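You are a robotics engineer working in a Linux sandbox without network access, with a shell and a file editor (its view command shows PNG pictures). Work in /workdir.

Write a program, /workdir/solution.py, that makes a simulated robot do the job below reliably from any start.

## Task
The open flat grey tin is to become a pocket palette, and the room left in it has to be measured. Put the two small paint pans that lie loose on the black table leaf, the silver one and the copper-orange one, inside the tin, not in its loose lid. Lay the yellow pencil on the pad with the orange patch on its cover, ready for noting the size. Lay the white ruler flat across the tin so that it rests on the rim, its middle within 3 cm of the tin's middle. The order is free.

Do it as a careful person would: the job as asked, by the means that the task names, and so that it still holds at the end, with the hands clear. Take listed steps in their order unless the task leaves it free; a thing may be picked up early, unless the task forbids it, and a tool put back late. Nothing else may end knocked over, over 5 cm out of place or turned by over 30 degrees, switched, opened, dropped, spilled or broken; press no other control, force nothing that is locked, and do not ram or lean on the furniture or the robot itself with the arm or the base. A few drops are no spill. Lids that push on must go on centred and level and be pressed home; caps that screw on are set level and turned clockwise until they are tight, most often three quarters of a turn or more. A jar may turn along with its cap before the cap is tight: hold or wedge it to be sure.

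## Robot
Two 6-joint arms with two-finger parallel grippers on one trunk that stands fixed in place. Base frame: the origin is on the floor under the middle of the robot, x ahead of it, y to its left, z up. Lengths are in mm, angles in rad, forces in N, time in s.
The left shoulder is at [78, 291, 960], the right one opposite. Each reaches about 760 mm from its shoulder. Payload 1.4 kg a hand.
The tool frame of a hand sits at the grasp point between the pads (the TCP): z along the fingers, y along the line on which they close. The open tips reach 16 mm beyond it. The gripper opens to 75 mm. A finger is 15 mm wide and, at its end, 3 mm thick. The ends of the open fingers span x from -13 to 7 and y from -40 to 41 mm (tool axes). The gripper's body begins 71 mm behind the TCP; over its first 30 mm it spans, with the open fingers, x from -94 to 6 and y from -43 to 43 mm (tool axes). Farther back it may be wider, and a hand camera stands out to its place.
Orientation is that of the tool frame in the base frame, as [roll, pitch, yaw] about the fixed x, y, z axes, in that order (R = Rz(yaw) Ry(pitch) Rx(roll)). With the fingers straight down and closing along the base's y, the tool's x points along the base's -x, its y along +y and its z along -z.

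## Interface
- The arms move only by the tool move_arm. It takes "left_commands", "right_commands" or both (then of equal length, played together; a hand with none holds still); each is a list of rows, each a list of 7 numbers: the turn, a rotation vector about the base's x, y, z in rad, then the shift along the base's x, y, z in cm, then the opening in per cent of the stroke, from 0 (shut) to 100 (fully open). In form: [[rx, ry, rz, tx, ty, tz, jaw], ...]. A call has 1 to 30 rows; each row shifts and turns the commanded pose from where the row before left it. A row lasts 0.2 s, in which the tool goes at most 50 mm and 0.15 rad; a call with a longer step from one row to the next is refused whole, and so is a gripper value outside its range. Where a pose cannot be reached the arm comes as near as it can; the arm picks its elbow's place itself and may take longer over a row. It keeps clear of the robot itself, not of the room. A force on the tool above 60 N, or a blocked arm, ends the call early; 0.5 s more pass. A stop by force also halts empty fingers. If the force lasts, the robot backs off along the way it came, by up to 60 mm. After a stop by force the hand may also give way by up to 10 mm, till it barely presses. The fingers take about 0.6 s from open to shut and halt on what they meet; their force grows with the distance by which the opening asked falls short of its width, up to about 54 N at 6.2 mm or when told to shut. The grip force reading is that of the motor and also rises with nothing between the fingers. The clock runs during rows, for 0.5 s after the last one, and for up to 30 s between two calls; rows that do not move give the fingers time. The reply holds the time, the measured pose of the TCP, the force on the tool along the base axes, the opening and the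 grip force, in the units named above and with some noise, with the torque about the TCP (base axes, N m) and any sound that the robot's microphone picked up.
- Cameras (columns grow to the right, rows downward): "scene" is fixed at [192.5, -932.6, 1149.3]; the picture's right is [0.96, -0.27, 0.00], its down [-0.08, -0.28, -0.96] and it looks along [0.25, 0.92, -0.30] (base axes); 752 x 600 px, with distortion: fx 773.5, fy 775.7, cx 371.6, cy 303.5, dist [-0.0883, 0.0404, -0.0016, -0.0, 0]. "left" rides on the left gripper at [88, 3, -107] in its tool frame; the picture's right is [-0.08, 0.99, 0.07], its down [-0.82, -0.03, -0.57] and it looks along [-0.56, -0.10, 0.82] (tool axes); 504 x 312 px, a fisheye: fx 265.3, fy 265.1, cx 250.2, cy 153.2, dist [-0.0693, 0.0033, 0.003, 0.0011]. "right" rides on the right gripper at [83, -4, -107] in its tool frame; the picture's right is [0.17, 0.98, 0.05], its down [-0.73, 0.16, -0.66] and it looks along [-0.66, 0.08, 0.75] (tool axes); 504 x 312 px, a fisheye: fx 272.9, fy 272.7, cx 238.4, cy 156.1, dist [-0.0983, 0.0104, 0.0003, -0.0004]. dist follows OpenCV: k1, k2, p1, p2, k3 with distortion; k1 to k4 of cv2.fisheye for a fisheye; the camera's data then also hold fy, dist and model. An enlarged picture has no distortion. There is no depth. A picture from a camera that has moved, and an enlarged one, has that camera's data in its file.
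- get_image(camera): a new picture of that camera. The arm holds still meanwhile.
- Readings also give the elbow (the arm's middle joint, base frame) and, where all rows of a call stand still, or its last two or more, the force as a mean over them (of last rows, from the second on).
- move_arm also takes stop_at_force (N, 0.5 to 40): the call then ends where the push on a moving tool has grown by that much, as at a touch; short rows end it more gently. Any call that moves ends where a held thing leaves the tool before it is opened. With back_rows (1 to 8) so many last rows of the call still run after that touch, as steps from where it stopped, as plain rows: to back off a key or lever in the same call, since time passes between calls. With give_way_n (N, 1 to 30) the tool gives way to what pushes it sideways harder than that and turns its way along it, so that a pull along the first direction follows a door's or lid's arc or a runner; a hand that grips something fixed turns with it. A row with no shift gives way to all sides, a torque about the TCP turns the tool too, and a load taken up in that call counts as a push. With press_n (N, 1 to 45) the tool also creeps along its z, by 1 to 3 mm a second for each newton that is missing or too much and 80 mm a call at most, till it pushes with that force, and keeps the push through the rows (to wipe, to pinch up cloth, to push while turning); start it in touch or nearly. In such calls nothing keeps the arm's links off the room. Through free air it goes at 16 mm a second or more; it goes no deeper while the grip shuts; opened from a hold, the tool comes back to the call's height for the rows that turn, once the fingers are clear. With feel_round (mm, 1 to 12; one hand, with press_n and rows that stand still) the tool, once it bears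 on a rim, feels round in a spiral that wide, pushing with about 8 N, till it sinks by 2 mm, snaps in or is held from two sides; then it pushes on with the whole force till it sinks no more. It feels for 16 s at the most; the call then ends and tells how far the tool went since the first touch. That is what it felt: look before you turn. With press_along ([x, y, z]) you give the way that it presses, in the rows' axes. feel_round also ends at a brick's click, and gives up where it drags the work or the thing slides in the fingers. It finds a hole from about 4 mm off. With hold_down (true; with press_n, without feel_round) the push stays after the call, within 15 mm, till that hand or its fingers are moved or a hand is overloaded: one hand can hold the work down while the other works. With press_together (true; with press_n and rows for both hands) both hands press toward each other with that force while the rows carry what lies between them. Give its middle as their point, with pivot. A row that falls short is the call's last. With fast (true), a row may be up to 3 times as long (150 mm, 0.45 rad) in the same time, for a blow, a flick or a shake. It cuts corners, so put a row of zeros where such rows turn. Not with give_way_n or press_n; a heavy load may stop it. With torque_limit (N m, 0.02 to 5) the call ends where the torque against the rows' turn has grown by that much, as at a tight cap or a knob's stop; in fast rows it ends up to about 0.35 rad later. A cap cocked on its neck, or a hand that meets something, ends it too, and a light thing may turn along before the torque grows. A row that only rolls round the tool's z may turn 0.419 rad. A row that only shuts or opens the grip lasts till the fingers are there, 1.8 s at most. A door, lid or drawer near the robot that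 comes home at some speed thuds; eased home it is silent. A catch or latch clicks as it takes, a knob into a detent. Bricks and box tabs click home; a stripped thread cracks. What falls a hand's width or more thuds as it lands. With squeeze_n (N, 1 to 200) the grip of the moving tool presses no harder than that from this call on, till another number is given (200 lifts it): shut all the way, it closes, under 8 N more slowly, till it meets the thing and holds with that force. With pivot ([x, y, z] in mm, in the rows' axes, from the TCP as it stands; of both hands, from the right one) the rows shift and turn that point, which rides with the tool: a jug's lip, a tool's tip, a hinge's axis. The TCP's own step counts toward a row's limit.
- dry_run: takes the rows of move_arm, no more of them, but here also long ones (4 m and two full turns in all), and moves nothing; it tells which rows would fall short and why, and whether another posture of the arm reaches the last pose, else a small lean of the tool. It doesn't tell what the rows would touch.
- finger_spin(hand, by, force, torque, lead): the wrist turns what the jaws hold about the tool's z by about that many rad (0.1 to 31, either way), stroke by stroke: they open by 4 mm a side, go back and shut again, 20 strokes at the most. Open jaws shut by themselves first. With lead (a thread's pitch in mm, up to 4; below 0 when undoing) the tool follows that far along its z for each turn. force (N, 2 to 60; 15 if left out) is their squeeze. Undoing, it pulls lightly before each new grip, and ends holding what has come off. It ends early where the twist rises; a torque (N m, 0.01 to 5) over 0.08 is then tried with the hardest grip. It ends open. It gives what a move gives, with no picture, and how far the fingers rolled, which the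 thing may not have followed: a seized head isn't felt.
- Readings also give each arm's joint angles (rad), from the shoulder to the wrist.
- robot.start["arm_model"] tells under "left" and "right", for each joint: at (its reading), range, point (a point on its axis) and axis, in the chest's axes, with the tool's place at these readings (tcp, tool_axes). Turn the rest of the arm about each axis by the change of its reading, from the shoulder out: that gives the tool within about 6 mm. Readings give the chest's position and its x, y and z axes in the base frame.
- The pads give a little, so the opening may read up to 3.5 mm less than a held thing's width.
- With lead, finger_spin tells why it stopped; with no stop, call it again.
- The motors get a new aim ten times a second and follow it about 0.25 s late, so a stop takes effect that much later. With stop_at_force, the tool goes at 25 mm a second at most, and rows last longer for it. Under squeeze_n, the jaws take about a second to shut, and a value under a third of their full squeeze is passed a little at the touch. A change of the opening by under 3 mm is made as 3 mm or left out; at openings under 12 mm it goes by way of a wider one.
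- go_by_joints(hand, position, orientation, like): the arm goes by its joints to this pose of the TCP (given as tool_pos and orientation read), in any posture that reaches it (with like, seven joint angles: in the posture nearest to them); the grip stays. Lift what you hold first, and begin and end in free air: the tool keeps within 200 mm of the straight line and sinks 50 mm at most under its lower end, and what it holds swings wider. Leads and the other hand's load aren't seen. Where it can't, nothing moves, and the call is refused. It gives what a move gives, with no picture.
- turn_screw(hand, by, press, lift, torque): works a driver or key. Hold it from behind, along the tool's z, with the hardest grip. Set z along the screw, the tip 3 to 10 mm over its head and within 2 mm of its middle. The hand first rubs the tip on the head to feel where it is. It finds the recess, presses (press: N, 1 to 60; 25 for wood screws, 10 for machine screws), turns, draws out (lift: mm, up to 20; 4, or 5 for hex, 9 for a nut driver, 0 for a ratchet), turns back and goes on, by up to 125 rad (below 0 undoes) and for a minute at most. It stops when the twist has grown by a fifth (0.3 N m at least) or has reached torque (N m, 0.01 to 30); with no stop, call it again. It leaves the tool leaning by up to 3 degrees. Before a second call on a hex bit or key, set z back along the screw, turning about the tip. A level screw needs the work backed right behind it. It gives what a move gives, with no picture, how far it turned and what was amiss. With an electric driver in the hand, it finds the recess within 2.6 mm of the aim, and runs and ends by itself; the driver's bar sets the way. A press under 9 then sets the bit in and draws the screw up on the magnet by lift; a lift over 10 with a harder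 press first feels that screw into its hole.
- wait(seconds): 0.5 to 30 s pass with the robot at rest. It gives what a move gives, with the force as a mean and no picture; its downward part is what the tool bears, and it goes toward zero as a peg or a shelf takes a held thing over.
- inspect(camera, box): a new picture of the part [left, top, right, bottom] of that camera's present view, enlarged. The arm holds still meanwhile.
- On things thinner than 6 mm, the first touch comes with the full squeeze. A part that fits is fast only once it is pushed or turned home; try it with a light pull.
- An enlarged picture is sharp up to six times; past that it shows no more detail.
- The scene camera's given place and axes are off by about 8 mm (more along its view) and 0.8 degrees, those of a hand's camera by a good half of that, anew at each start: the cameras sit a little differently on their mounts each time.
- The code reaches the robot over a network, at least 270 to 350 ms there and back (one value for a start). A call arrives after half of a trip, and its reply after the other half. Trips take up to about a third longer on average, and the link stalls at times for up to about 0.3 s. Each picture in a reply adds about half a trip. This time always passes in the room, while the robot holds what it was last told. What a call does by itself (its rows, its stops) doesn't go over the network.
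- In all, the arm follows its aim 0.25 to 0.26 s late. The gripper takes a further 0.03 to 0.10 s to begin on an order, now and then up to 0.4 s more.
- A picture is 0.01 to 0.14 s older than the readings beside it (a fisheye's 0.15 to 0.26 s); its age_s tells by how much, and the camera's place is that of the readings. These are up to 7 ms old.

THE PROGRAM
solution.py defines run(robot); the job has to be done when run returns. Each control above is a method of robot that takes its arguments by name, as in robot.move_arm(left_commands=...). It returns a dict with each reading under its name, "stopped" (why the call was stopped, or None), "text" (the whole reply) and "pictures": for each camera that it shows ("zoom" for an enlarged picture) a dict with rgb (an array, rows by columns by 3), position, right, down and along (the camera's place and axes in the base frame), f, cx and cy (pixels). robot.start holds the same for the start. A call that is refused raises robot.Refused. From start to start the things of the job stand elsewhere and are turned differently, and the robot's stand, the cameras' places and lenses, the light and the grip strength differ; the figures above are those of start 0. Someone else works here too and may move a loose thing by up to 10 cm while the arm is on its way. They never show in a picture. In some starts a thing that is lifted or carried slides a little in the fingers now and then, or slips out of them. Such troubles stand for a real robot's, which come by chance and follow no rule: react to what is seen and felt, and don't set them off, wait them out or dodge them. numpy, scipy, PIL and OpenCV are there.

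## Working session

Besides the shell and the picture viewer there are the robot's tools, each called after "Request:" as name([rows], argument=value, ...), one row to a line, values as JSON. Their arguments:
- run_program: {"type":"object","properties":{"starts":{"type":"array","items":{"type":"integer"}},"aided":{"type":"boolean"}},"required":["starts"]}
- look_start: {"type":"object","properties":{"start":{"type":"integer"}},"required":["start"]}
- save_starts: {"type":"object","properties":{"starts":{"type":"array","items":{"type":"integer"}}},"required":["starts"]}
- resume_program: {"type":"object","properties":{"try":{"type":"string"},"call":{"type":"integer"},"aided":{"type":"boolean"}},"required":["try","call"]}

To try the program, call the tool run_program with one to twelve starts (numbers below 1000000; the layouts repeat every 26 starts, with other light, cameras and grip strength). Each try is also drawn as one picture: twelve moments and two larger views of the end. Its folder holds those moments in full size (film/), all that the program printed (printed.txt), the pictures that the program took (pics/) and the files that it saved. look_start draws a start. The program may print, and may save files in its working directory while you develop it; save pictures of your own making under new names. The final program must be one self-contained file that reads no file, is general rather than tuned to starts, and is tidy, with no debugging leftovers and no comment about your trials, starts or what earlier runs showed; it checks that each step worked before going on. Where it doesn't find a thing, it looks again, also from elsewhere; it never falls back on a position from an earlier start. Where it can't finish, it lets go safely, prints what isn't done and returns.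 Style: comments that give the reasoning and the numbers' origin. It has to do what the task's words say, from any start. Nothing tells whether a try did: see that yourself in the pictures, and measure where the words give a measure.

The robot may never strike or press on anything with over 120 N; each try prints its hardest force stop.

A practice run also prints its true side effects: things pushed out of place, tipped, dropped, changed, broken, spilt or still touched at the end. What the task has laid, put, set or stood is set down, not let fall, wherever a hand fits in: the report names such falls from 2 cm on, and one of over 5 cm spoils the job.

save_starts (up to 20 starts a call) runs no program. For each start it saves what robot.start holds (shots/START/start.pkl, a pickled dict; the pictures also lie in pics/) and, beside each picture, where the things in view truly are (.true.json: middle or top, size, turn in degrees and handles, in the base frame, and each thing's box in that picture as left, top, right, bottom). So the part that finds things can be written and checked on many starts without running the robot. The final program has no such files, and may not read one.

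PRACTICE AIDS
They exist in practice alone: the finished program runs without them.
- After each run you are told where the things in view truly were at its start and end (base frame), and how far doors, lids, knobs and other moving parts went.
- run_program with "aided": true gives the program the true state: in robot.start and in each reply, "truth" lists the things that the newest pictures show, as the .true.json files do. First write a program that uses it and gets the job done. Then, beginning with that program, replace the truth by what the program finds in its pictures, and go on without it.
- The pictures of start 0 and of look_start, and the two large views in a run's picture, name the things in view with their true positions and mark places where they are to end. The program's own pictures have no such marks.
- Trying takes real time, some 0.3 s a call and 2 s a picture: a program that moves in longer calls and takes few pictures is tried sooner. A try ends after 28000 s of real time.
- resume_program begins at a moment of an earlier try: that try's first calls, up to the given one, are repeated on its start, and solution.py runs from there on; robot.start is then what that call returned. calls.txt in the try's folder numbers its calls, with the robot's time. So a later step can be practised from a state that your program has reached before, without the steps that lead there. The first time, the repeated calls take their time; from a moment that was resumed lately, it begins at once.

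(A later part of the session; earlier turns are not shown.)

Request:
run_program(starts=[1,2,3,4,6,9,10,14], aided=true)

```text
start 1: the program ran to its end; ended at 33 s after 21 calls; force stops 0; side effects: ruler lies in pencil tin, not on its rim; picture: runs/007_start1/film.png
truly, at the start (base frame, mm): metallic silver paint pan middle [498.0, 36.0, 791.0], turned 166.0 degrees; grey flat tin top [559.0, 205.0, 788.0], turned -72.0 degrees; metallic copper paint pan middle [453.0, 173.0, 791.0], turned -142.0 degrees; pencil middle [530.0, -295.0, 789.0], turned -31.0 degrees; hot pressed pocket pad middle [570.0, -127.0, 791.0]; white ruler middle [511.0, 285.0, 787.0], turned 9.0 degrees; grey flat tin middle [559.0, 205.0, 794.0], turned -72.0 degrees
truly, at the end (base frame, mm): metallic silver paint pan middle [498.0, 36.0, 791.0], turned 166.0 degrees; grey flat tin top [559.0, 205.0, 788.0], turned -72.0 degrees; metallic copper paint pan middle [453.0, 173.0, 791.0], turned -142.0 degrees; pencil middle [530.0, -295.0, 789.0], turned -31.0 degrees; hot pressed pocket pad middle [570.0, -127.0, 791.0]; white ruler middle [511.0, 285.0, 787.0], turned 9.0 degrees; grey flat tin middle [559.0, 205.0, 794.0], turned -72.0 degrees; sponge middle [797.0, 446.0, 800.0]; grey flat tin lid middle [772.0, 212.0, 789.0], turned -73.0 degrees; wooden sketch box middle [837.0, -368.0, 809.0], turned -87.0 degrees; water glass middle [813.0, -192.0, 831.0], turned -30.0 degrees; eraser middle [743.0, 99.0, 791.0], turned 13.0 degrees; lid stay middle [891.0, -288.0, 859.0], turned to 145.0 degrees (shut 0.0, open 145.0)
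truly, parts that move: lid stay turns from 0 (shut) to 145 (open) degrees: 145 at the start, 145 to 145 on the way, 145 at the end
21 map z788.0 {'lid': [775.0, 205.0, 16.0], 'silver pan': [500.0, 31.0, 76.0], 'copper pan': [456.0, 169.0, 128.0], 'ruler': [514.0, 279.0, 9.0], 'pad': [570.0, -132.0, 104.0], 'plain block': [767.0, -23.0, 97.0], 'pencil': [534.0, -302.0, 148.0]}
CRASH Traceback (most recent call last):
  File "solution.py", line 1219, in run
    try: _run(_Proxy(robot))
         ~~~~^^^^^^^^^^^^^^^
  File "solution.py", line 1168, in run
    Job(robot).work()
    ~~~~~~~~~~~~~~~^^
  File "solution.py", line 1156, in work
    self.transfer(name)
    ~~~~~~~~~~~~~^^^^^^
  File "solution.py", line 1143, in transfer
    cost, arm, grip = self.planner.best_grip(self.arms, self.world.things[name], stopover)
                      ~~~~~~~~~~~~~~~~~~~~~~^^^^^^^^^^^^^^^^^^^^^^^^^^^^^^^^^^^^^^^^^^^^^^
  File "solution.py", line 908, in best_grip
    goals, costs = self.stopovers(thing) if stopover else self.goals(thing)
                                                          ~~~~~~~~~~^^^^^^^
  File "solution.py", line 857, in goals
    target = self.world.things[TARGET[thing.name]]
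             ~~~~~~~~~~~~~~~~~^^^^^^^^^^^^^^^^^^^^
KeyError: 'tin'

calls 21 cpu 10

start 2: the program ran to its end; ended at 188 s after 95 calls; force stops 0; side effects: ruler lies in pencil tin, not on its rim; pencil is still touched; picture: runs/007_start2/film.png
truly, at the start (base frame, mm): metallic silver paint pan middle [520.0, -4.0, 787.0], turned -126.0 degrees; grey flat tin top [638.0, 136.0, 784.0], turned -89.0 degrees; metallic copper paint pan middle [554.0, 280.0, 787.0], turned -38.0 degrees; pencil middle [678.0, -210.0, 785.0], turned 31.0 degrees; hot pressed pocket pad middle [649.0, -48.0, 787.0]; white ruler middle [768.0, 333.0, 783.0], turned -2.0 degrees; grey flat tin middle [638.0, 136.0, 790.0], turned -89.0 degrees
truly, at the end (base frame, mm): metallic silver paint pan middle [607.0, 138.0, 791.0], turned -91.0 degrees; grey flat tin top [635.0, 138.0, 784.0], turned -91.0 degrees; metallic copper paint pan middle [664.0, 143.0, 791.0], turned -90.0 degrees; pencil middle [641.0, -57.0, 836.0], turned 2.0 degrees; hot pressed pocket pad middle [649.0, -48.0, 787.0]; white ruler middle [768.0, 333.0, 783.0], turned -2.0 degrees; grey flat tin middle [635.0, 138.0, 790.0], turned -91.0 degrees; pencil drawing block middle [817.0, 28.0, 785.0], turned -84.0 degrees; water glass middle [857.0, -152.0, 827.0], turned -134.0 degrees; eraser middle [822.0, 149.0, 787.0], turned 15.0 degrees; lid stay middle [934.0, -247.0, 855.0], turned to 145.0 degrees (shut 0.0, open 145.0); wooden sketch box middle [878.0, -326.0, 805.0], turned -88.0 degrees; snap hook gate middle [992.0, -152.0, 784.0], turned to -0.0 degrees (shut 0.0, open 28.0); grey flat tin lid middle [845.0, 250.0, 785.0], turned -87.0 degrees; leather shoulder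 strap middle [997.0, -149.0, 790.0], its own corners [[1014.0, -100.0, 783.0], [1010.0, -183.0, 783.0], [1010.0, -183.0, 798.0], [1014.0, -100.0, 798.0]], 26% lying open; brass snap hook middle [991.0, -155.0, 784.0], turned 130.0 degrees
truly, parts that move: snap hook gate turns from 0 (shut) to 28 (open) degrees: -0 at the start, -0 to -0 on the way, -0 at the end; lid stay turns from 0 (shut) to 145 (open) degrees: 145 at the start, 145 to 145 on the way, 145 at the end; lid stay turns from 0 (shut) to 145 (open) degrees: 145 at the start, 145 to 145 on the way, 145 at the end; lid stay turns from 0 (shut) to 145 (open) degrees: 145 at the start, 145 to 145 on the way, 145 at the end
784.  122.    1.] -> [ 991. -155.  784.  130.    1.]
84     TRUE brass snap hook [ 991. -155.  784.  130.    1.] -> [1010. -143.  784.  122.    1.]
84   settle [ 1.8  1.5  1.6 -0.4 -0.2  0.3]
85     TRUE brass snap hook [1010. -143.  784.  122.    1.] -> [ 991. -155.  784.  130.    1.]
85     TRUE brass snap hook [ 991. -155.  784.  130.    1.] -> [1010. -143.  784.  122.    1.]
85   settle [-0.9  1.2 -0.9  0.   0.  -0.1]
86     TRUE brass snap hook [1010. -143.  784.  122.    1.] -> [ 991. -155.  784.  130.    1.]
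86     TRUE brass snap hook [ 991. -155.  784.  130.    1.] -> [1010. -143.  784.  122.    1.]
86 look right pencil ['pencil'] z780.9 [ 688.5 -204.4   30.2  102.9  100.     0.     0.     0. ]
87     TRUE brass snap hook [1010. -143.  784.  122.    1.] -> [ 991. -155.  784.  130.    1.]
87     TRUE brass snap hook [ 991. -155.  784.  130.    1.] -> [1010. -143.  784.  122.    1.]
88     TRUE brass snap hook [1010. -143.  784.  122.    1.] -> [ 991. -155.  784.  130.    1.]
88     TRUE brass snap hook [ 991. -155.  784.  130.    1.] -> [1010. -143.  784.  122.    1.]
88   touch [0.5 2.6 1.7 0.1 0.1 0.3]
89     TRUE brass snap hook [1010. -143.  784.  122.    1.] -> [ 991. -155.  784.  130.    1.]
89     TRUE brass snap hook [ 991. -155.  784.  130.    1.] -> [1010. -143.  784.  122.    1.]
89 look right None [] z780.9 
90     TRUE pencil [ 678. -210.  785.   31.    0.] -> [ 681. -216.  786.   31.    0.]
90     TRUE brass snap hook [1010. -143.  784.  122.    1.] -> [ 991. -155.  784.  130.    1.]
90     TRUE brass snap hook [ 991. -155.  784.  130.    1.] -> [1010. -143.  784.  122.    1.]
90 gripped 6.3
91     TRUE pencil [ 681. -216.  786.   31.    0.] -> [ 679. -218.  805.   31.    1.]
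91     TRUE brass snap hook [1010. -143.  784.  122.    1.] -> [ 991. -155.  784.  130.    1.]
91     TRUE brass snap hook [ 991. -155.  784.  130.    1.] -> [1010. -143.  784.  122.    1.]
92     TRUE brass snap hook [1010. -143.  784.  122.    1.] -> [ 991. -155.  784.  130.    1.]
92     TRUE brass snap hook [ 991. -155.  784.  130.    1.] -> [1010. -143.  784.  122.    1.]
92 look right None [] z780.9 
92 place 0.31 [623.5 -48.  811.8   0.    0.    0.7]
93     TRUE pencil [ 679. -218.  805.   31.    1.] -> [641. -57. 836.   2.   2.]
93     TRUE brass snap hook [1010. -143.  784.  122.    1.] -> [ 991. -155.  784.  130.    1.]
94 look right pad ['lid'] z780.9 [644.9 -47.7   0.6 101.1 101.2  -0.   -0.   -0. ]
SETBACK the pad is not where it was
calls 95 cpu 21

start 3: the program ran to its end; ended at 151 s after 79 calls; force stops 0; side effects: ruler lies in pencil tin, not on its rim; picture: runs/007_start3/film.png
truly, at the start (base frame, mm): metallic silver paint pan middle [562.0, -42.0, 791.0], turned -7.0 degrees; grey flat tin top [649.0, 19.0, 788.0], turned -4.0 degrees; metallic copper paint pan middle [530.0, 131.0, 791.0], turned 3.0 degrees; pencil middle [669.0, -302.0, 788.0], turned 70.0 degrees; hot pressed pocket pad middle [677.0, -129.0, 791.0]; white ruler middle [563.0, 228.0, 786.0], turned 6.0 degrees; grey flat tin middle [649.0, 19.0, 793.0], turned -4.0 degrees
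truly, at the end (base frame, mm): metallic silver paint pan middle [562.0, -42.0, 791.0], turned -7.0 degrees; grey flat tin top [649.0, 19.0, 788.0], turned -4.0 degrees; metallic copper paint pan middle [653.0, 44.0, 795.0], turned 85.0 degrees; pencil middle [669.0, -302.0, 788.0], turned 70.0 degrees; hot pressed pocket pad middle [677.0, -129.0, 791.0]; white ruler middle [596.0, 281.0, 786.0], turned 6.0 degrees; grey flat tin middle [649.0, 19.0, 793.0], turned -4.0 degrees
truly, parts that move: lid stay turns from 0 (shut) to 145 (open) degrees: 145 at the start, 145 to 145 on the way, 145 at the end; lid stay turns from 0 (shut) to 145 (open) degrees: 145 at the start, 145 to 145 on the way, 145 at the end; first elastic loop slides from 0 (shut) to 5 (open) mm: -0 at the start, -0 to -0 on the way, -0 at the end; second elastic loop slides from 0 (shut) to 5 (open) mm: -0 at the start, -0 to -0 on the way, -0 at the end; third elastic loop slides from 0 (shut) to 5 (open) mm: -0 at the start, -0 to -0 on the way, -0 at the end; fourth elastic loop slides from 0 (shut) to 5 (open) mm: -0 at the start, -0 to -0 on the way, -0 at the end
 [] z783.0 
42 place 0.74 [636.6  44.2 807.5  -0.1  -0.    0.7]
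43     TRUE metallic copper paint pan [525. 133. 805.   4.   2.] -> [654.  47. 842.  85.   3.]
45 look left tin ['tin', 'pad', 'plain block'] z782.8 [641.8  16.3  86.  100.8 101.2   0.    0.   -0. ]
45 place 0.79 [637.1  44.3 807.3  -0.1  -0.    0.7]
46     TRUE metallic copper paint pan [654.  47. 842.  85.   3.] -> [644.  49. 799.  86.   1.]
46   settle [ 4.3 -3.3  8.5 -0.3 -1.7  1.2]
47     TRUE metallic copper paint pan [644.  49. 799.  86.   1.] -> [649.  45. 816.  86.   3.]
47   settle [-0.2  0.5  0.7 -0.1  0.1  0. ]
48     TRUE metallic copper paint pan [649.  45. 816.  86.   3.] -> [653.  43. 806.  86.   4.]
49     TRUE metallic copper paint pan [653.  43. 806.  86.   4.] -> [648.  44. 798.  86.   3.]
49   touch [-1.3 -0.3  4.3 -0.  -0.4 -0.1]
50     TRUE metallic copper paint pan [648.  44. 798.  86.   3.] -> [651.  43. 805.  86.   4.]
50   touch [ 1.3 -2.1  9.8 -0.1 -0.4  0.6]
51 look left None ['silver pan', 'pad', 'plain block'] z783.1 
51 set down 9.75 24.8
52     TRUE metallic copper paint pan [651.  43. 805.  86.   4.] -> [653.  44. 795.  85.   0.]
54 look left None ['tin', 'pad', 'plain block', 'pencil', 'copper pan'] z783.3 
54 plan pencil 10.78 right [  0.  -15.   -0.4  -0.1   0.7   9. ]
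58 look right pencil ['pencil'] z782.6 [ 663.3 -299.2   70.4   94.4   99.6    0.     0.    -0. ]
59   settle [-2.2 -1.4 -3.3 -0.   0.5 -0.4]
60   settle [ 0.4 -0.8  1.1 -0.5 -0.4  0.1]
61 look right pencil [] z782.6 [ 663.3 -299.2   70.4   94.4   99.6    0.     0.    -0. ]
SETBACK the pencil is not where it was
62 plan pencil 10.97 right [  0.  -15.   -0.4  -0.1   0.7   9. ]
65 look right pencil [] z782.6 [ 663.3 -299.2   70.4   94.4   99.6    0.     0.    -0. ]
SETBACK the pencil is not where it was
66 plan ruler 6.21 left [  0.  -15.    0.    0.    0.7   9. ]
70 look left ruler ['tin', 'ruler', 'pad', 'plain block'] z782.7 [556.7 225.    5.9  99.9  99.9   0.   -0.    0. ]
71     TRUE white ruler [563. 228. 786.   6.   0.] -> [596. 281. 786.   6.   0.]
71   settle [ 1.6 -0.1  0.5 -0.3 -0.2  0.1]
72   settle [ 0.4  0.1  0.7  0.2 -0.2 -0. ]
73 look left ruler ['pad', 'plain block'] z782.7 [556.7 225.    5.9  99.9  99.9   0.   -0.    0. ]
SETBACK the ruler is not where it was
74 plan ruler 6.18 left [  0.  -15.    0.    0.    0.7   9. ]
77 look left ruler ['tin', 'pad', 'plain block'] z782.8 [556.6 225.    5.9  99.9  99.9   0.   -0.    0. ]
SETBACK the ruler is not where it was
calls 79 cpu 17

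start 4: the program ran to its end; ended at 73 s after 37 calls; force stops 0; side effects: ruler lies in pencil tin, not on its rim; pan silver is still touched; picture: runs/007_start4/film.png
truly, at the start (base frame, mm): metallic silver paint pan middle [344.0, -194.0, 777.0], turned 124.0 degrees; grey flat tin top [488.0, 13.0, 774.0], turned -98.0 degrees; metallic copper paint pan middle [395.0, -82.0, 777.0], turned -107.0 degrees; pencil middle [419.0, -424.0, 775.0], turned -75.0 degrees; hot pressed pocket pad middle [507.0, -228.0, 777.0]; white ruler middle [465.0, 147.0, 773.0], turned 1.0 degrees; grey flat tin middle [488.0, 13.0, 780.0], turned -98.0 degrees; water glass middle [654.0, -326.0, 817.0], turned -131.0 degrees; pencil drawing block middle [649.0, -134.0, 775.0], turned -90.0 degrees
truly, at the end (base frame, mm): metallic silver paint pan middle [471.0, 14.0, 813.0], turned 171.0 degrees; grey flat tin top [488.0, 13.0, 774.0], turned -98.0 degrees; metallic copper paint pan middle [395.0, -82.0, 777.0], turned -107.0 degrees; pencil middle [419.0, -424.0, 775.0], turned -75.0 degrees; hot pressed pocket pad middle [507.0, -228.0, 777.0]; white ruler middle [465.0, 147.0, 773.0], turned 1.0 degrees; grey flat tin middle [488.0, 13.0, 780.0], turned -98.0 degrees; grey flat tin lid middle [689.0, 71.0, 775.0], turned -55.0 degrees; pencil drawing block middle [649.0, -134.0, 775.0], turned -90.0 degrees; eraser middle [743.0, -28.0, 777.0], turned -16.0 degrees; sponge middle [683.0, 286.0, 786.0]; water glass middle [654.0, -326.0, 817.0], turned -131.0 degrees; water jug middle [872.0, 119.0, 841.0], turned 90.0 degrees
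truly, parts that move: lid stay turns from 0 (shut) to 145 (open) degrees: 145 at the start, 145 to 145 on the way, 145 at the end; lid stay turns from 0 (shut) to 145 (open) degrees: 145 at the start, 145 to 145 on the way, 145 at the end; lid stay turns from 0 (shut) to 145 (open) degrees: 145 at the start, 145 to 145 on the way, 145 at the end; second elastic loop slides from 0 (shut) to 5 (open) mm: -0 at the start, -0 to -0 on the way, -0 at the end; third elastic loop slides from 0 (shut) to 5 (open) mm: -0 at the start, -0 to -0 on the way, -0 at the end; first elastic loop slides from 0 (shut) to 5 (open) mm: -0 at the start, -0 to -0 on the way, -0 at the end
21 map z773.8 {'tin': [482.0, 11.0, 173.0], 'silver pan': [340.0, -196.0, 35.0], 'copper pan': [390.0, -84.0, 163.0], 'ruler': [458.0, 144.0, 2.0], 'pad': [502.0, -229.0, 79.0], 'plain block': [643.0, -135.0, 90.0], 'pencil': [417.0, -431.0, 106.0]}
21 plan silver pan 0.92 right [0.  0.  0.  0.  0.3 9. ]
25 look right silver pan ['silver pan', 'copper pan', 'ruler', 'pad'] z771.5 [ 339.3 -195.7   34.7   99.7   99.8    0.     0.    -0. ]
26   settle [2.  0.  1.3 0.1 0.  0.3]
27   settle [1.2 0.6 1.2 0.4 0.1 0.2]
28 look right silver pan ['silver pan', 'pad'] z771.5 [ 339.7 -195.7   34.6   99.6  100.1    0.     0.    -0. ]
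29   settle [-2.4 -1.2 -1.4 -0.4 -0.  -0.4]
30   settle [-0.6 -0.2 -0.5 -0.2 -0.2 -0.2]
31 look right None ['silver pan', 'pad'] z771.5 
32 gripped 24.8
33     TRUE metallic silver paint pan [ 344. -194.  777.  124.    0.] -> [ 339. -195.  803.  124.    1.]
34 look right None ['pad'] z771.5 
34 place 0.53 [461.2  12.1 795.1   1.4   0.    0.3]
35     TRUE metallic silver paint pan [ 339. -195.  803.  124.    1.] -> [471.  14. 813. 171.   1.]
36 look right tin [] z771.5 [482.1  11.  172.8 100.5 100.5   0.   -0.    0. ]
SETBACK the tin is not where it was
calls 37 cpu 11

start 6: the program ran to its end; ended at 81 s after 42 calls; force stops 0; side effects: ruler lies in pencil tin, not on its rim; pan silver is still touched; picture: runs/007_start6/film.png
truly, at the start (base frame, mm): metallic silver paint pan middle [515.0, 10.0, 788.0], turned 61.0 degrees; grey flat tin top [648.0, 38.0, 785.0], turned -78.0 degrees; metallic copper paint pan middle [515.0, 150.0, 788.0], turned -34.0 degrees; pencil middle [584.0, -313.0, 786.0], turned -18.0 degrees; hot pressed pocket pad middle [519.0, -156.0, 788.0]; white ruler middle [678.0, 303.0, 784.0], turned -14.0 degrees; grey flat tin middle [648.0, 38.0, 791.0], turned -78.0 degrees
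truly, at the end (base frame, mm): metallic silver paint pan middle [624.0, 33.0, 831.0], turned 43.0 degrees; grey flat tin top [648.0, 38.0, 785.0], turned -78.0 degrees; metallic copper paint pan middle [515.0, 150.0, 788.0], turned -34.0 degrees; pencil middle [584.0, -313.0, 786.0], turned -18.0 degrees; hot pressed pocket pad middle [519.0, -156.0, 788.0]; white ruler middle [678.0, 303.0, 784.0], turned -14.0 degrees; grey flat tin middle [648.0, 38.0, 791.0], turned -78.0 degrees; eraser middle [797.0, 82.0, 788.0], turned -48.0 degrees; pencil drawing block middle [802.0, -64.0, 786.0], turned -85.0 degrees; grey flat tin lid middle [839.0, 161.0, 786.0], turned -138.0 degrees; water glass middle [741.0, -219.0, 828.0], turned -72.0 degrees; sponge middle [780.0, 411.0, 798.0]; water jug middle [1014.0, 254.0, 852.0], turned 83.0 degrees
21 map z780.1 {'tin': [647.0, 44.0, 12.0], 'silver pan': [514.0, 14.0, 151.0], 'copper pan': [513.0, 154.0, 57.0], 'ruler': [673.0, 308.0, 166.0], 'pad': [520.0, -152.0, 104.0], 'plain block': [802.0, -56.0, 96.0], 'pencil': [592.0, -309.0, 163.0]}
21 plan silver pan 7.6 left [3.1 0.  0.  0.  0.6 9. ]
25 look left silver pan ['tin', 'ruler'] z782.4 [512.9  15.6 151.3 100.6 101.8  -0.    0.    0. ]
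SETBACK the silver pan is not where it was
26 plan silver pan 7.1 left [3.1 0.  0.  0.  0.6 9. ]
29 look left silver pan ['tin', 'silver pan', 'ruler', 'pad', 'plain block', 'pencil'] z781.6 [513.2  14.9 151.4  99.8 100.6  -0.   -0.    0. ]
30   settle [ 2.8 -1.4  1.6 -0.2 -0.7  0.4]
31   settle [ 2.1 -0.6  1.4  0.   0.   0.2]
32   settle [-0.1 -0.2  0.3  0.   0.1 -0.1]
33 look left silver pan ['tin', 'silver pan', 'copper pan', 'ruler', 'pad', 'plain block', 'pencil'] z782.2 [513.6  14.7 151.6  99.9 100.8   0.    0.    0. ]
34   settle [-3.8  2.8 -2.9  0.3  0.1 -0.6]
35   settle [-0.1 -0.   0.5  0.1  0.2  0.2]
36 look left None ['silver pan', 'copper pan', 'pad', 'pencil'] z782.3 
37 gripped 25.1
38     TRUE metallic silver paint pan [515.  10. 788.  61.   0.] -> [507.  14. 802.  61.   2.]
39 look left None ['tin', 'copper pan', 'pad', 'plain block', 'pencil'] z782.3 
39 place 3.1 [615.9  42.6 803.9  -0.8   0.    0.6]
40     TRUE metallic silver paint pan [507.  14. 802.  61.   2.] -> [624.  33. 831.  43.   4.]
41 look left tin [] z782.3 [646.3  44.1  12.3 100.6 100.7   0.   -0.   -0. ]
SETBACK the tin is not where it was
calls 42 cpu 13

start 9: the program ran to its end; ended at 82 s after 45 calls; force stops 0; side effects: ruler lies in pencil tin, not on its rim; pan copper is still touched; picture: runs/007_start9/film.png
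truly, at the start (base frame, mm): metallic silver paint pan middle [373.0, -5.0, 785.0], turned 42.0 degrees; grey flat tin top [579.0, 177.0, 782.0], turned 12.0 degrees; metallic copper paint pan middle [430.0, 255.0, 785.0], turned -130.0 degrees; pencil middle [527.0, -263.0, 782.0], turned -148.0 degrees; hot pressed pocket pad middle [523.0, -62.0, 785.0]; white ruler middle [593.0, 368.0, 780.0], turned -12.0 degrees; grey flat tin middle [579.0, 177.0, 787.0], turned 12.0 degrees; sponge middle [646.0, 436.0, 794.0]; grey flat tin lid middle [711.0, 220.0, 783.0], turned -84.0 degrees; pencil drawing block middle [693.0, 13.0, 783.0], turned -83.0 degrees
truly, at the end (base frame, mm): metallic silver paint pan middle [394.0, -71.0, 785.0], turned 42.0 degrees; grey flat tin top [579.0, 177.0, 782.0], turned 12.0 degrees; metallic copper paint pan middle [579.0, 194.0, 826.0], turned -78.0 degrees; pencil middle [527.0, -263.0, 782.0], turned -148.0 degrees; hot pressed pocket pad middle [523.0, -62.0, 785.0]; white ruler middle [593.0, 368.0, 780.0], turned -12.0 degrees; grey flat tin middle [579.0, 177.0, 787.0], turned 12.0 degrees; grey flat tin lid middle [711.0, 220.0, 783.0], turned -84.0 degrees; eraser middle [758.0, 132.0, 784.0], turned -16.0 degrees; pencil drawing block middle [693.0, 13.0, 783.0], turned -83.0 degrees; sponge middle [646.0, 436.0, 794.0]; water jug middle [883.0, 274.0, 848.0], turned 76.0 degrees; water glass middle [744.0, -166.0, 825.0], turned -78.0 degrees
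truly, parts that move: lid stay turns from 0 (shut) to 145 (open) degrees: 145 at the start, 145 to 145 on the way, 145 at the end
21 map z774.4 {'tin': [568.0, 167.0, 101.0], 'silver pan': [359.0, -8.0, 131.0], 'copper pan': [418.0, 251.0, 139.0], 'ruler': [582.0, 363.0, 167.0], 'pad': [508.0, -65.0, 18.0], 'plain block': [678.0, 7.0, 96.0], 'pencil': [507.0, -268.0, 32.0]}
21 plan silver pan 1.25 left [3.1 0.  0.  0.  0.4 9. ]
25 look left silver pan ['silver pan', 'pad', 'plain block'] z775.5 [358.5  -7.7 131.3 100.4 101.7  -0.   -0.   -0. ]
26     TRUE metallic silver paint pan [373.  -5. 785.  42.   0.] -> [394. -71. 785.  42.   0.]
26   settle [-0.5  1.   0.  -0.2  0.  -0.1]
27 look left silver pan ['pad', 'plain block'] z776.3 [358.5  -7.7 131.3 100.4 101.7  -0.   -0.   -0. ]
SETBACK the silver pan is not where it was
28 plan silver pan 1.25 left [3.1 0.  0.  0.  0.4 9. ]
31 look left silver pan ['tin', 'pad', 'plain block', 'pencil'] z776.4 [358.7  -7.6 131.3 100.4 101.7  -0.   -0.   -0. ]
SETBACK the silver pan is not where it was
32 plan copper pan 1.25 left [3.1 0.  0.  0.  0.4 9. ]
35 look left copper pan ['tin', 'silver pan', 'copper pan', 'ruler', 'pad', 'plain block', 'pencil'] z776.0 [418.  251.2 139.3 100.4 101.8   0.    0.   -0. ]
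36   settle [ 0.4  0.2  0.6  0.2 -0.1  0. ]
37 look left copper pan ['tin', 'silver pan', 'copper pan', 'ruler', 'pad'] z776.1 [418.  251.1 139.3 100.1 101.6   0.   -0.   -0. ]
38   settle [-0.7 -0.5 -0.1 -0.1 -0.1  0. ]
39 look left None ['tin', 'silver pan', 'copper pan', 'ruler'] z776.4 
40 gripped 25.2
41     TRUE metallic copper paint pan [ 430.  255.  785. -130.    0.] -> [ 423.  256.  805. -130.    2.]
42 look left None ['silver pan', 'ruler', 'pad'] z776.5 
42 place 0.55 [560.8 187.3 799.2   0.2  -0.    0.4]
43     TRUE metallic copper paint pan [ 423.  256.  805. -130.    2.] -> [579. 194. 826. -78.   3.]
44 look left tin ['ruler', 'plain block'] z775.7 [568.4 166.9 101.5  94.3 101.2   0.   -0.   -0. ]
SETBACK the tin is not where it was
calls 45 cpu 13

start 10: the program ran to its end; ended at 63 s after 35 calls; force stops 0; side effects: ruler lies in pencil tin, not on its rim; pan silver is still touched; picture: runs/007_start10/film.png
truly, at the start (base frame, mm): metallic silver paint pan middle [483.0, 118.0, 790.0], turned -168.0 degrees; grey flat tin top [640.0, 160.0, 787.0], turned 124.0 degrees; metallic copper paint pan middle [592.0, 14.0, 790.0], turned 23.0 degrees; pencil middle [670.0, -260.0, 788.0], turned 132.0 degrees; hot pressed pocket pad middle [639.0, -86.0, 790.0]; white ruler middle [661.0, 289.0, 786.0], turned 11.0 degrees; grey flat tin middle [640.0, 160.0, 793.0], turned 124.0 degrees
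truly, at the end (base frame, mm): metallic silver paint pan middle [613.0, 139.0, 834.0], turned -132.0 degrees; grey flat tin top [640.0, 160.0, 787.0], turned 124.0 degrees; metallic copper paint pan middle [592.0, 14.0, 790.0], turned 23.0 degrees; pencil middle [670.0, -260.0, 788.0], turned 132.0 degrees; hot pressed pocket pad middle [639.0, -86.0, 790.0]; white ruler middle [661.0, 289.0, 786.0], turned 11.0 degrees; grey flat tin middle [640.0, 160.0, 793.0], turned 124.0 degrees; eraser middle [798.0, 125.0, 790.0], turned 13.0 degrees; grey flat tin lid middle [811.0, 220.0, 788.0], turned -75.0 degrees; pencil drawing block middle [803.0, -9.0, 788.0], turned -80.0 degrees; sponge middle [748.0, 463.0, 800.0]; water glass middle [798.0, -156.0, 830.0], turned -106.0 degrees
21 map z780.6 {'tin': [619.0, 165.0, 35.0], 'silver pan': [462.0, 122.0, 103.0], 'copper pan': [572.0, 20.0, 114.0], 'ruler': [638.0, 293.0, 11.0], 'pad': [620.0, -79.0, 179.0], 'pencil': [651.0, -250.0, 133.0]}
21 plan silver pan 1.95 left [3.1 0.  0.  0.  0.5 9. ]
25 look left silver pan ['tin', 'silver pan'] z782.7 [461.9 122.4 102.8 100.4 100.2   0.    0.   -0. ]
26   settle [-0.1  0.2  0.   0.  -0.2 -0.1]
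27 look left silver pan ['tin', 'silver pan', 'copper pan', 'pad'] z783.7 [461.9 121.9 102.7 100.1 100.1   0.   -0.   -0. ]
28   settle [-0.8  0.3 -0.1  0.1  0.1  0.1]
29 look left None ['tin', 'copper pan', 'pad'] z784.4 
30 gripped 25.0
31     TRUE metallic silver paint pan [ 483.  118.  790. -168.    0.] -> [ 476.  120.  806. -168.    2.]
32 look left None ['tin', 'copper pan', 'pad'] z784.4 
32 place 0.58 [593.3 152.  807.2  -0.7  -0.    0.5]
33     TRUE metallic silver paint pan [ 476.  120.  806. -168.    2.] -> [ 613.  139.  834. -132.    2.]
34 look left tin ['pencil'] z784.4 [616.9 164.5  34.4 100.1 101.3   0.   -0.   -0. ]
SETBACK the tin is not where it was
calls 35 cpu 8

start 14: the program ran to its end; ended at 71 s after 35 calls; force stops 0; side effects: ruler lies in pencil tin, not on its rim; pan silver is still touched; picture: runs/007_start14/film.png
truly, at the start (base frame, mm): metallic silver paint pan middle [501.0, 162.0, 793.0], turned -41.0 degrees; grey flat tin top [663.0, 82.0, 790.0], turned 4.0 degrees; metallic copper paint pan middle [514.0, 37.0, 793.0], turned 91.0 degrees; pencil middle [588.0, -311.0, 791.0], turned 120.0 degrees; hot pressed pocket pad middle [580.0, -115.0, 793.0]; white ruler middle [706.0, 244.0, 789.0], turned 6.0 degrees; grey flat tin middle [663.0, 82.0, 796.0], turned 4.0 degrees
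truly, at the end (base frame, mm): metallic silver paint pan middle [665.0, 107.0, 837.0], turned -100.0 degrees; grey flat tin top [663.0, 82.0, 790.0], turned 4.0 degrees; metallic copper paint pan middle [514.0, 37.0, 793.0], turned 91.0 degrees; pencil middle [588.0, -311.0, 791.0], turned 120.0 degrees; hot pressed pocket pad middle [580.0, -115.0, 793.0]; white ruler middle [706.0, 244.0, 789.0], turned 6.0 degrees; grey flat tin middle [663.0, 82.0, 796.0], turned 4.0 degrees; eraser middle [789.0, 72.0, 793.0], turned 9.0 degrees; grey flat tin lid middle [811.0, 171.0, 791.0], turned -65.0 degrees; pencil drawing block middle [795.0, -40.0, 791.0], turned -83.0 degrees; sponge middle [737.0, 411.0, 802.0]; water glass middle [809.0, -181.0, 833.0], turned -51.0 degrees; water jug middle [980.0, 245.0, 857.0], turned 128.0 degrees
21 map z784.5 {'tin': [654.0, 82.0, 95.0], 'silver pan': [493.0, 160.0, 50.0], 'copper pan': [506.0, 36.0, 1.0], 'ruler': [696.0, 242.0, 6.0], 'pad': [572.0, -115.0, 56.0], 'plain block': [786.0, -41.0, 97.0], 'pencil': [577.0, -307.0, 120.0]}
21 plan silver pan 5.73 left [0.  0.  0.  0.  0.7 9. ]
25 look left silver pan ['silver pan', 'copper pan', 'ruler'] z783.3 [493.7 159.9  49.4  99.9 100.9   0.    0.   -0. ]
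26   settle [-0.8  0.9  0.5 -0.2 -0.2 -0.2]
27 look left silver pan ['silver pan', 'ruler'] z783.6 [494.  159.8  49.4  99.9 100.9   0.    0.   -0. ]
28   settle [-0.  -1.3  0.1 -0.1  0.1 -0.2]
29 look left None ['silver pan', 'copper pan'] z784.5 
30 gripped 24.8
31     TRUE metallic silver paint pan [501. 162. 793. -41.   0.] -> [495. 165. 810. -41.   2.]
32 look left None ['ruler'] z784.7 
32 place 0.51 [649.2 107.9 806.8  -0.2   0.    0.7]
33     TRUE metallic silver paint pan [495. 165. 810. -41.   2.] -> [ 665.  107.  837. -100.    1.]
34 look left tin ['ruler'] z784.8 [656.7  80.4  94.6 100.8 101.5   0.    0.    0. ]
SETBACK the tin is not where it was
calls 35 cpu 12
```

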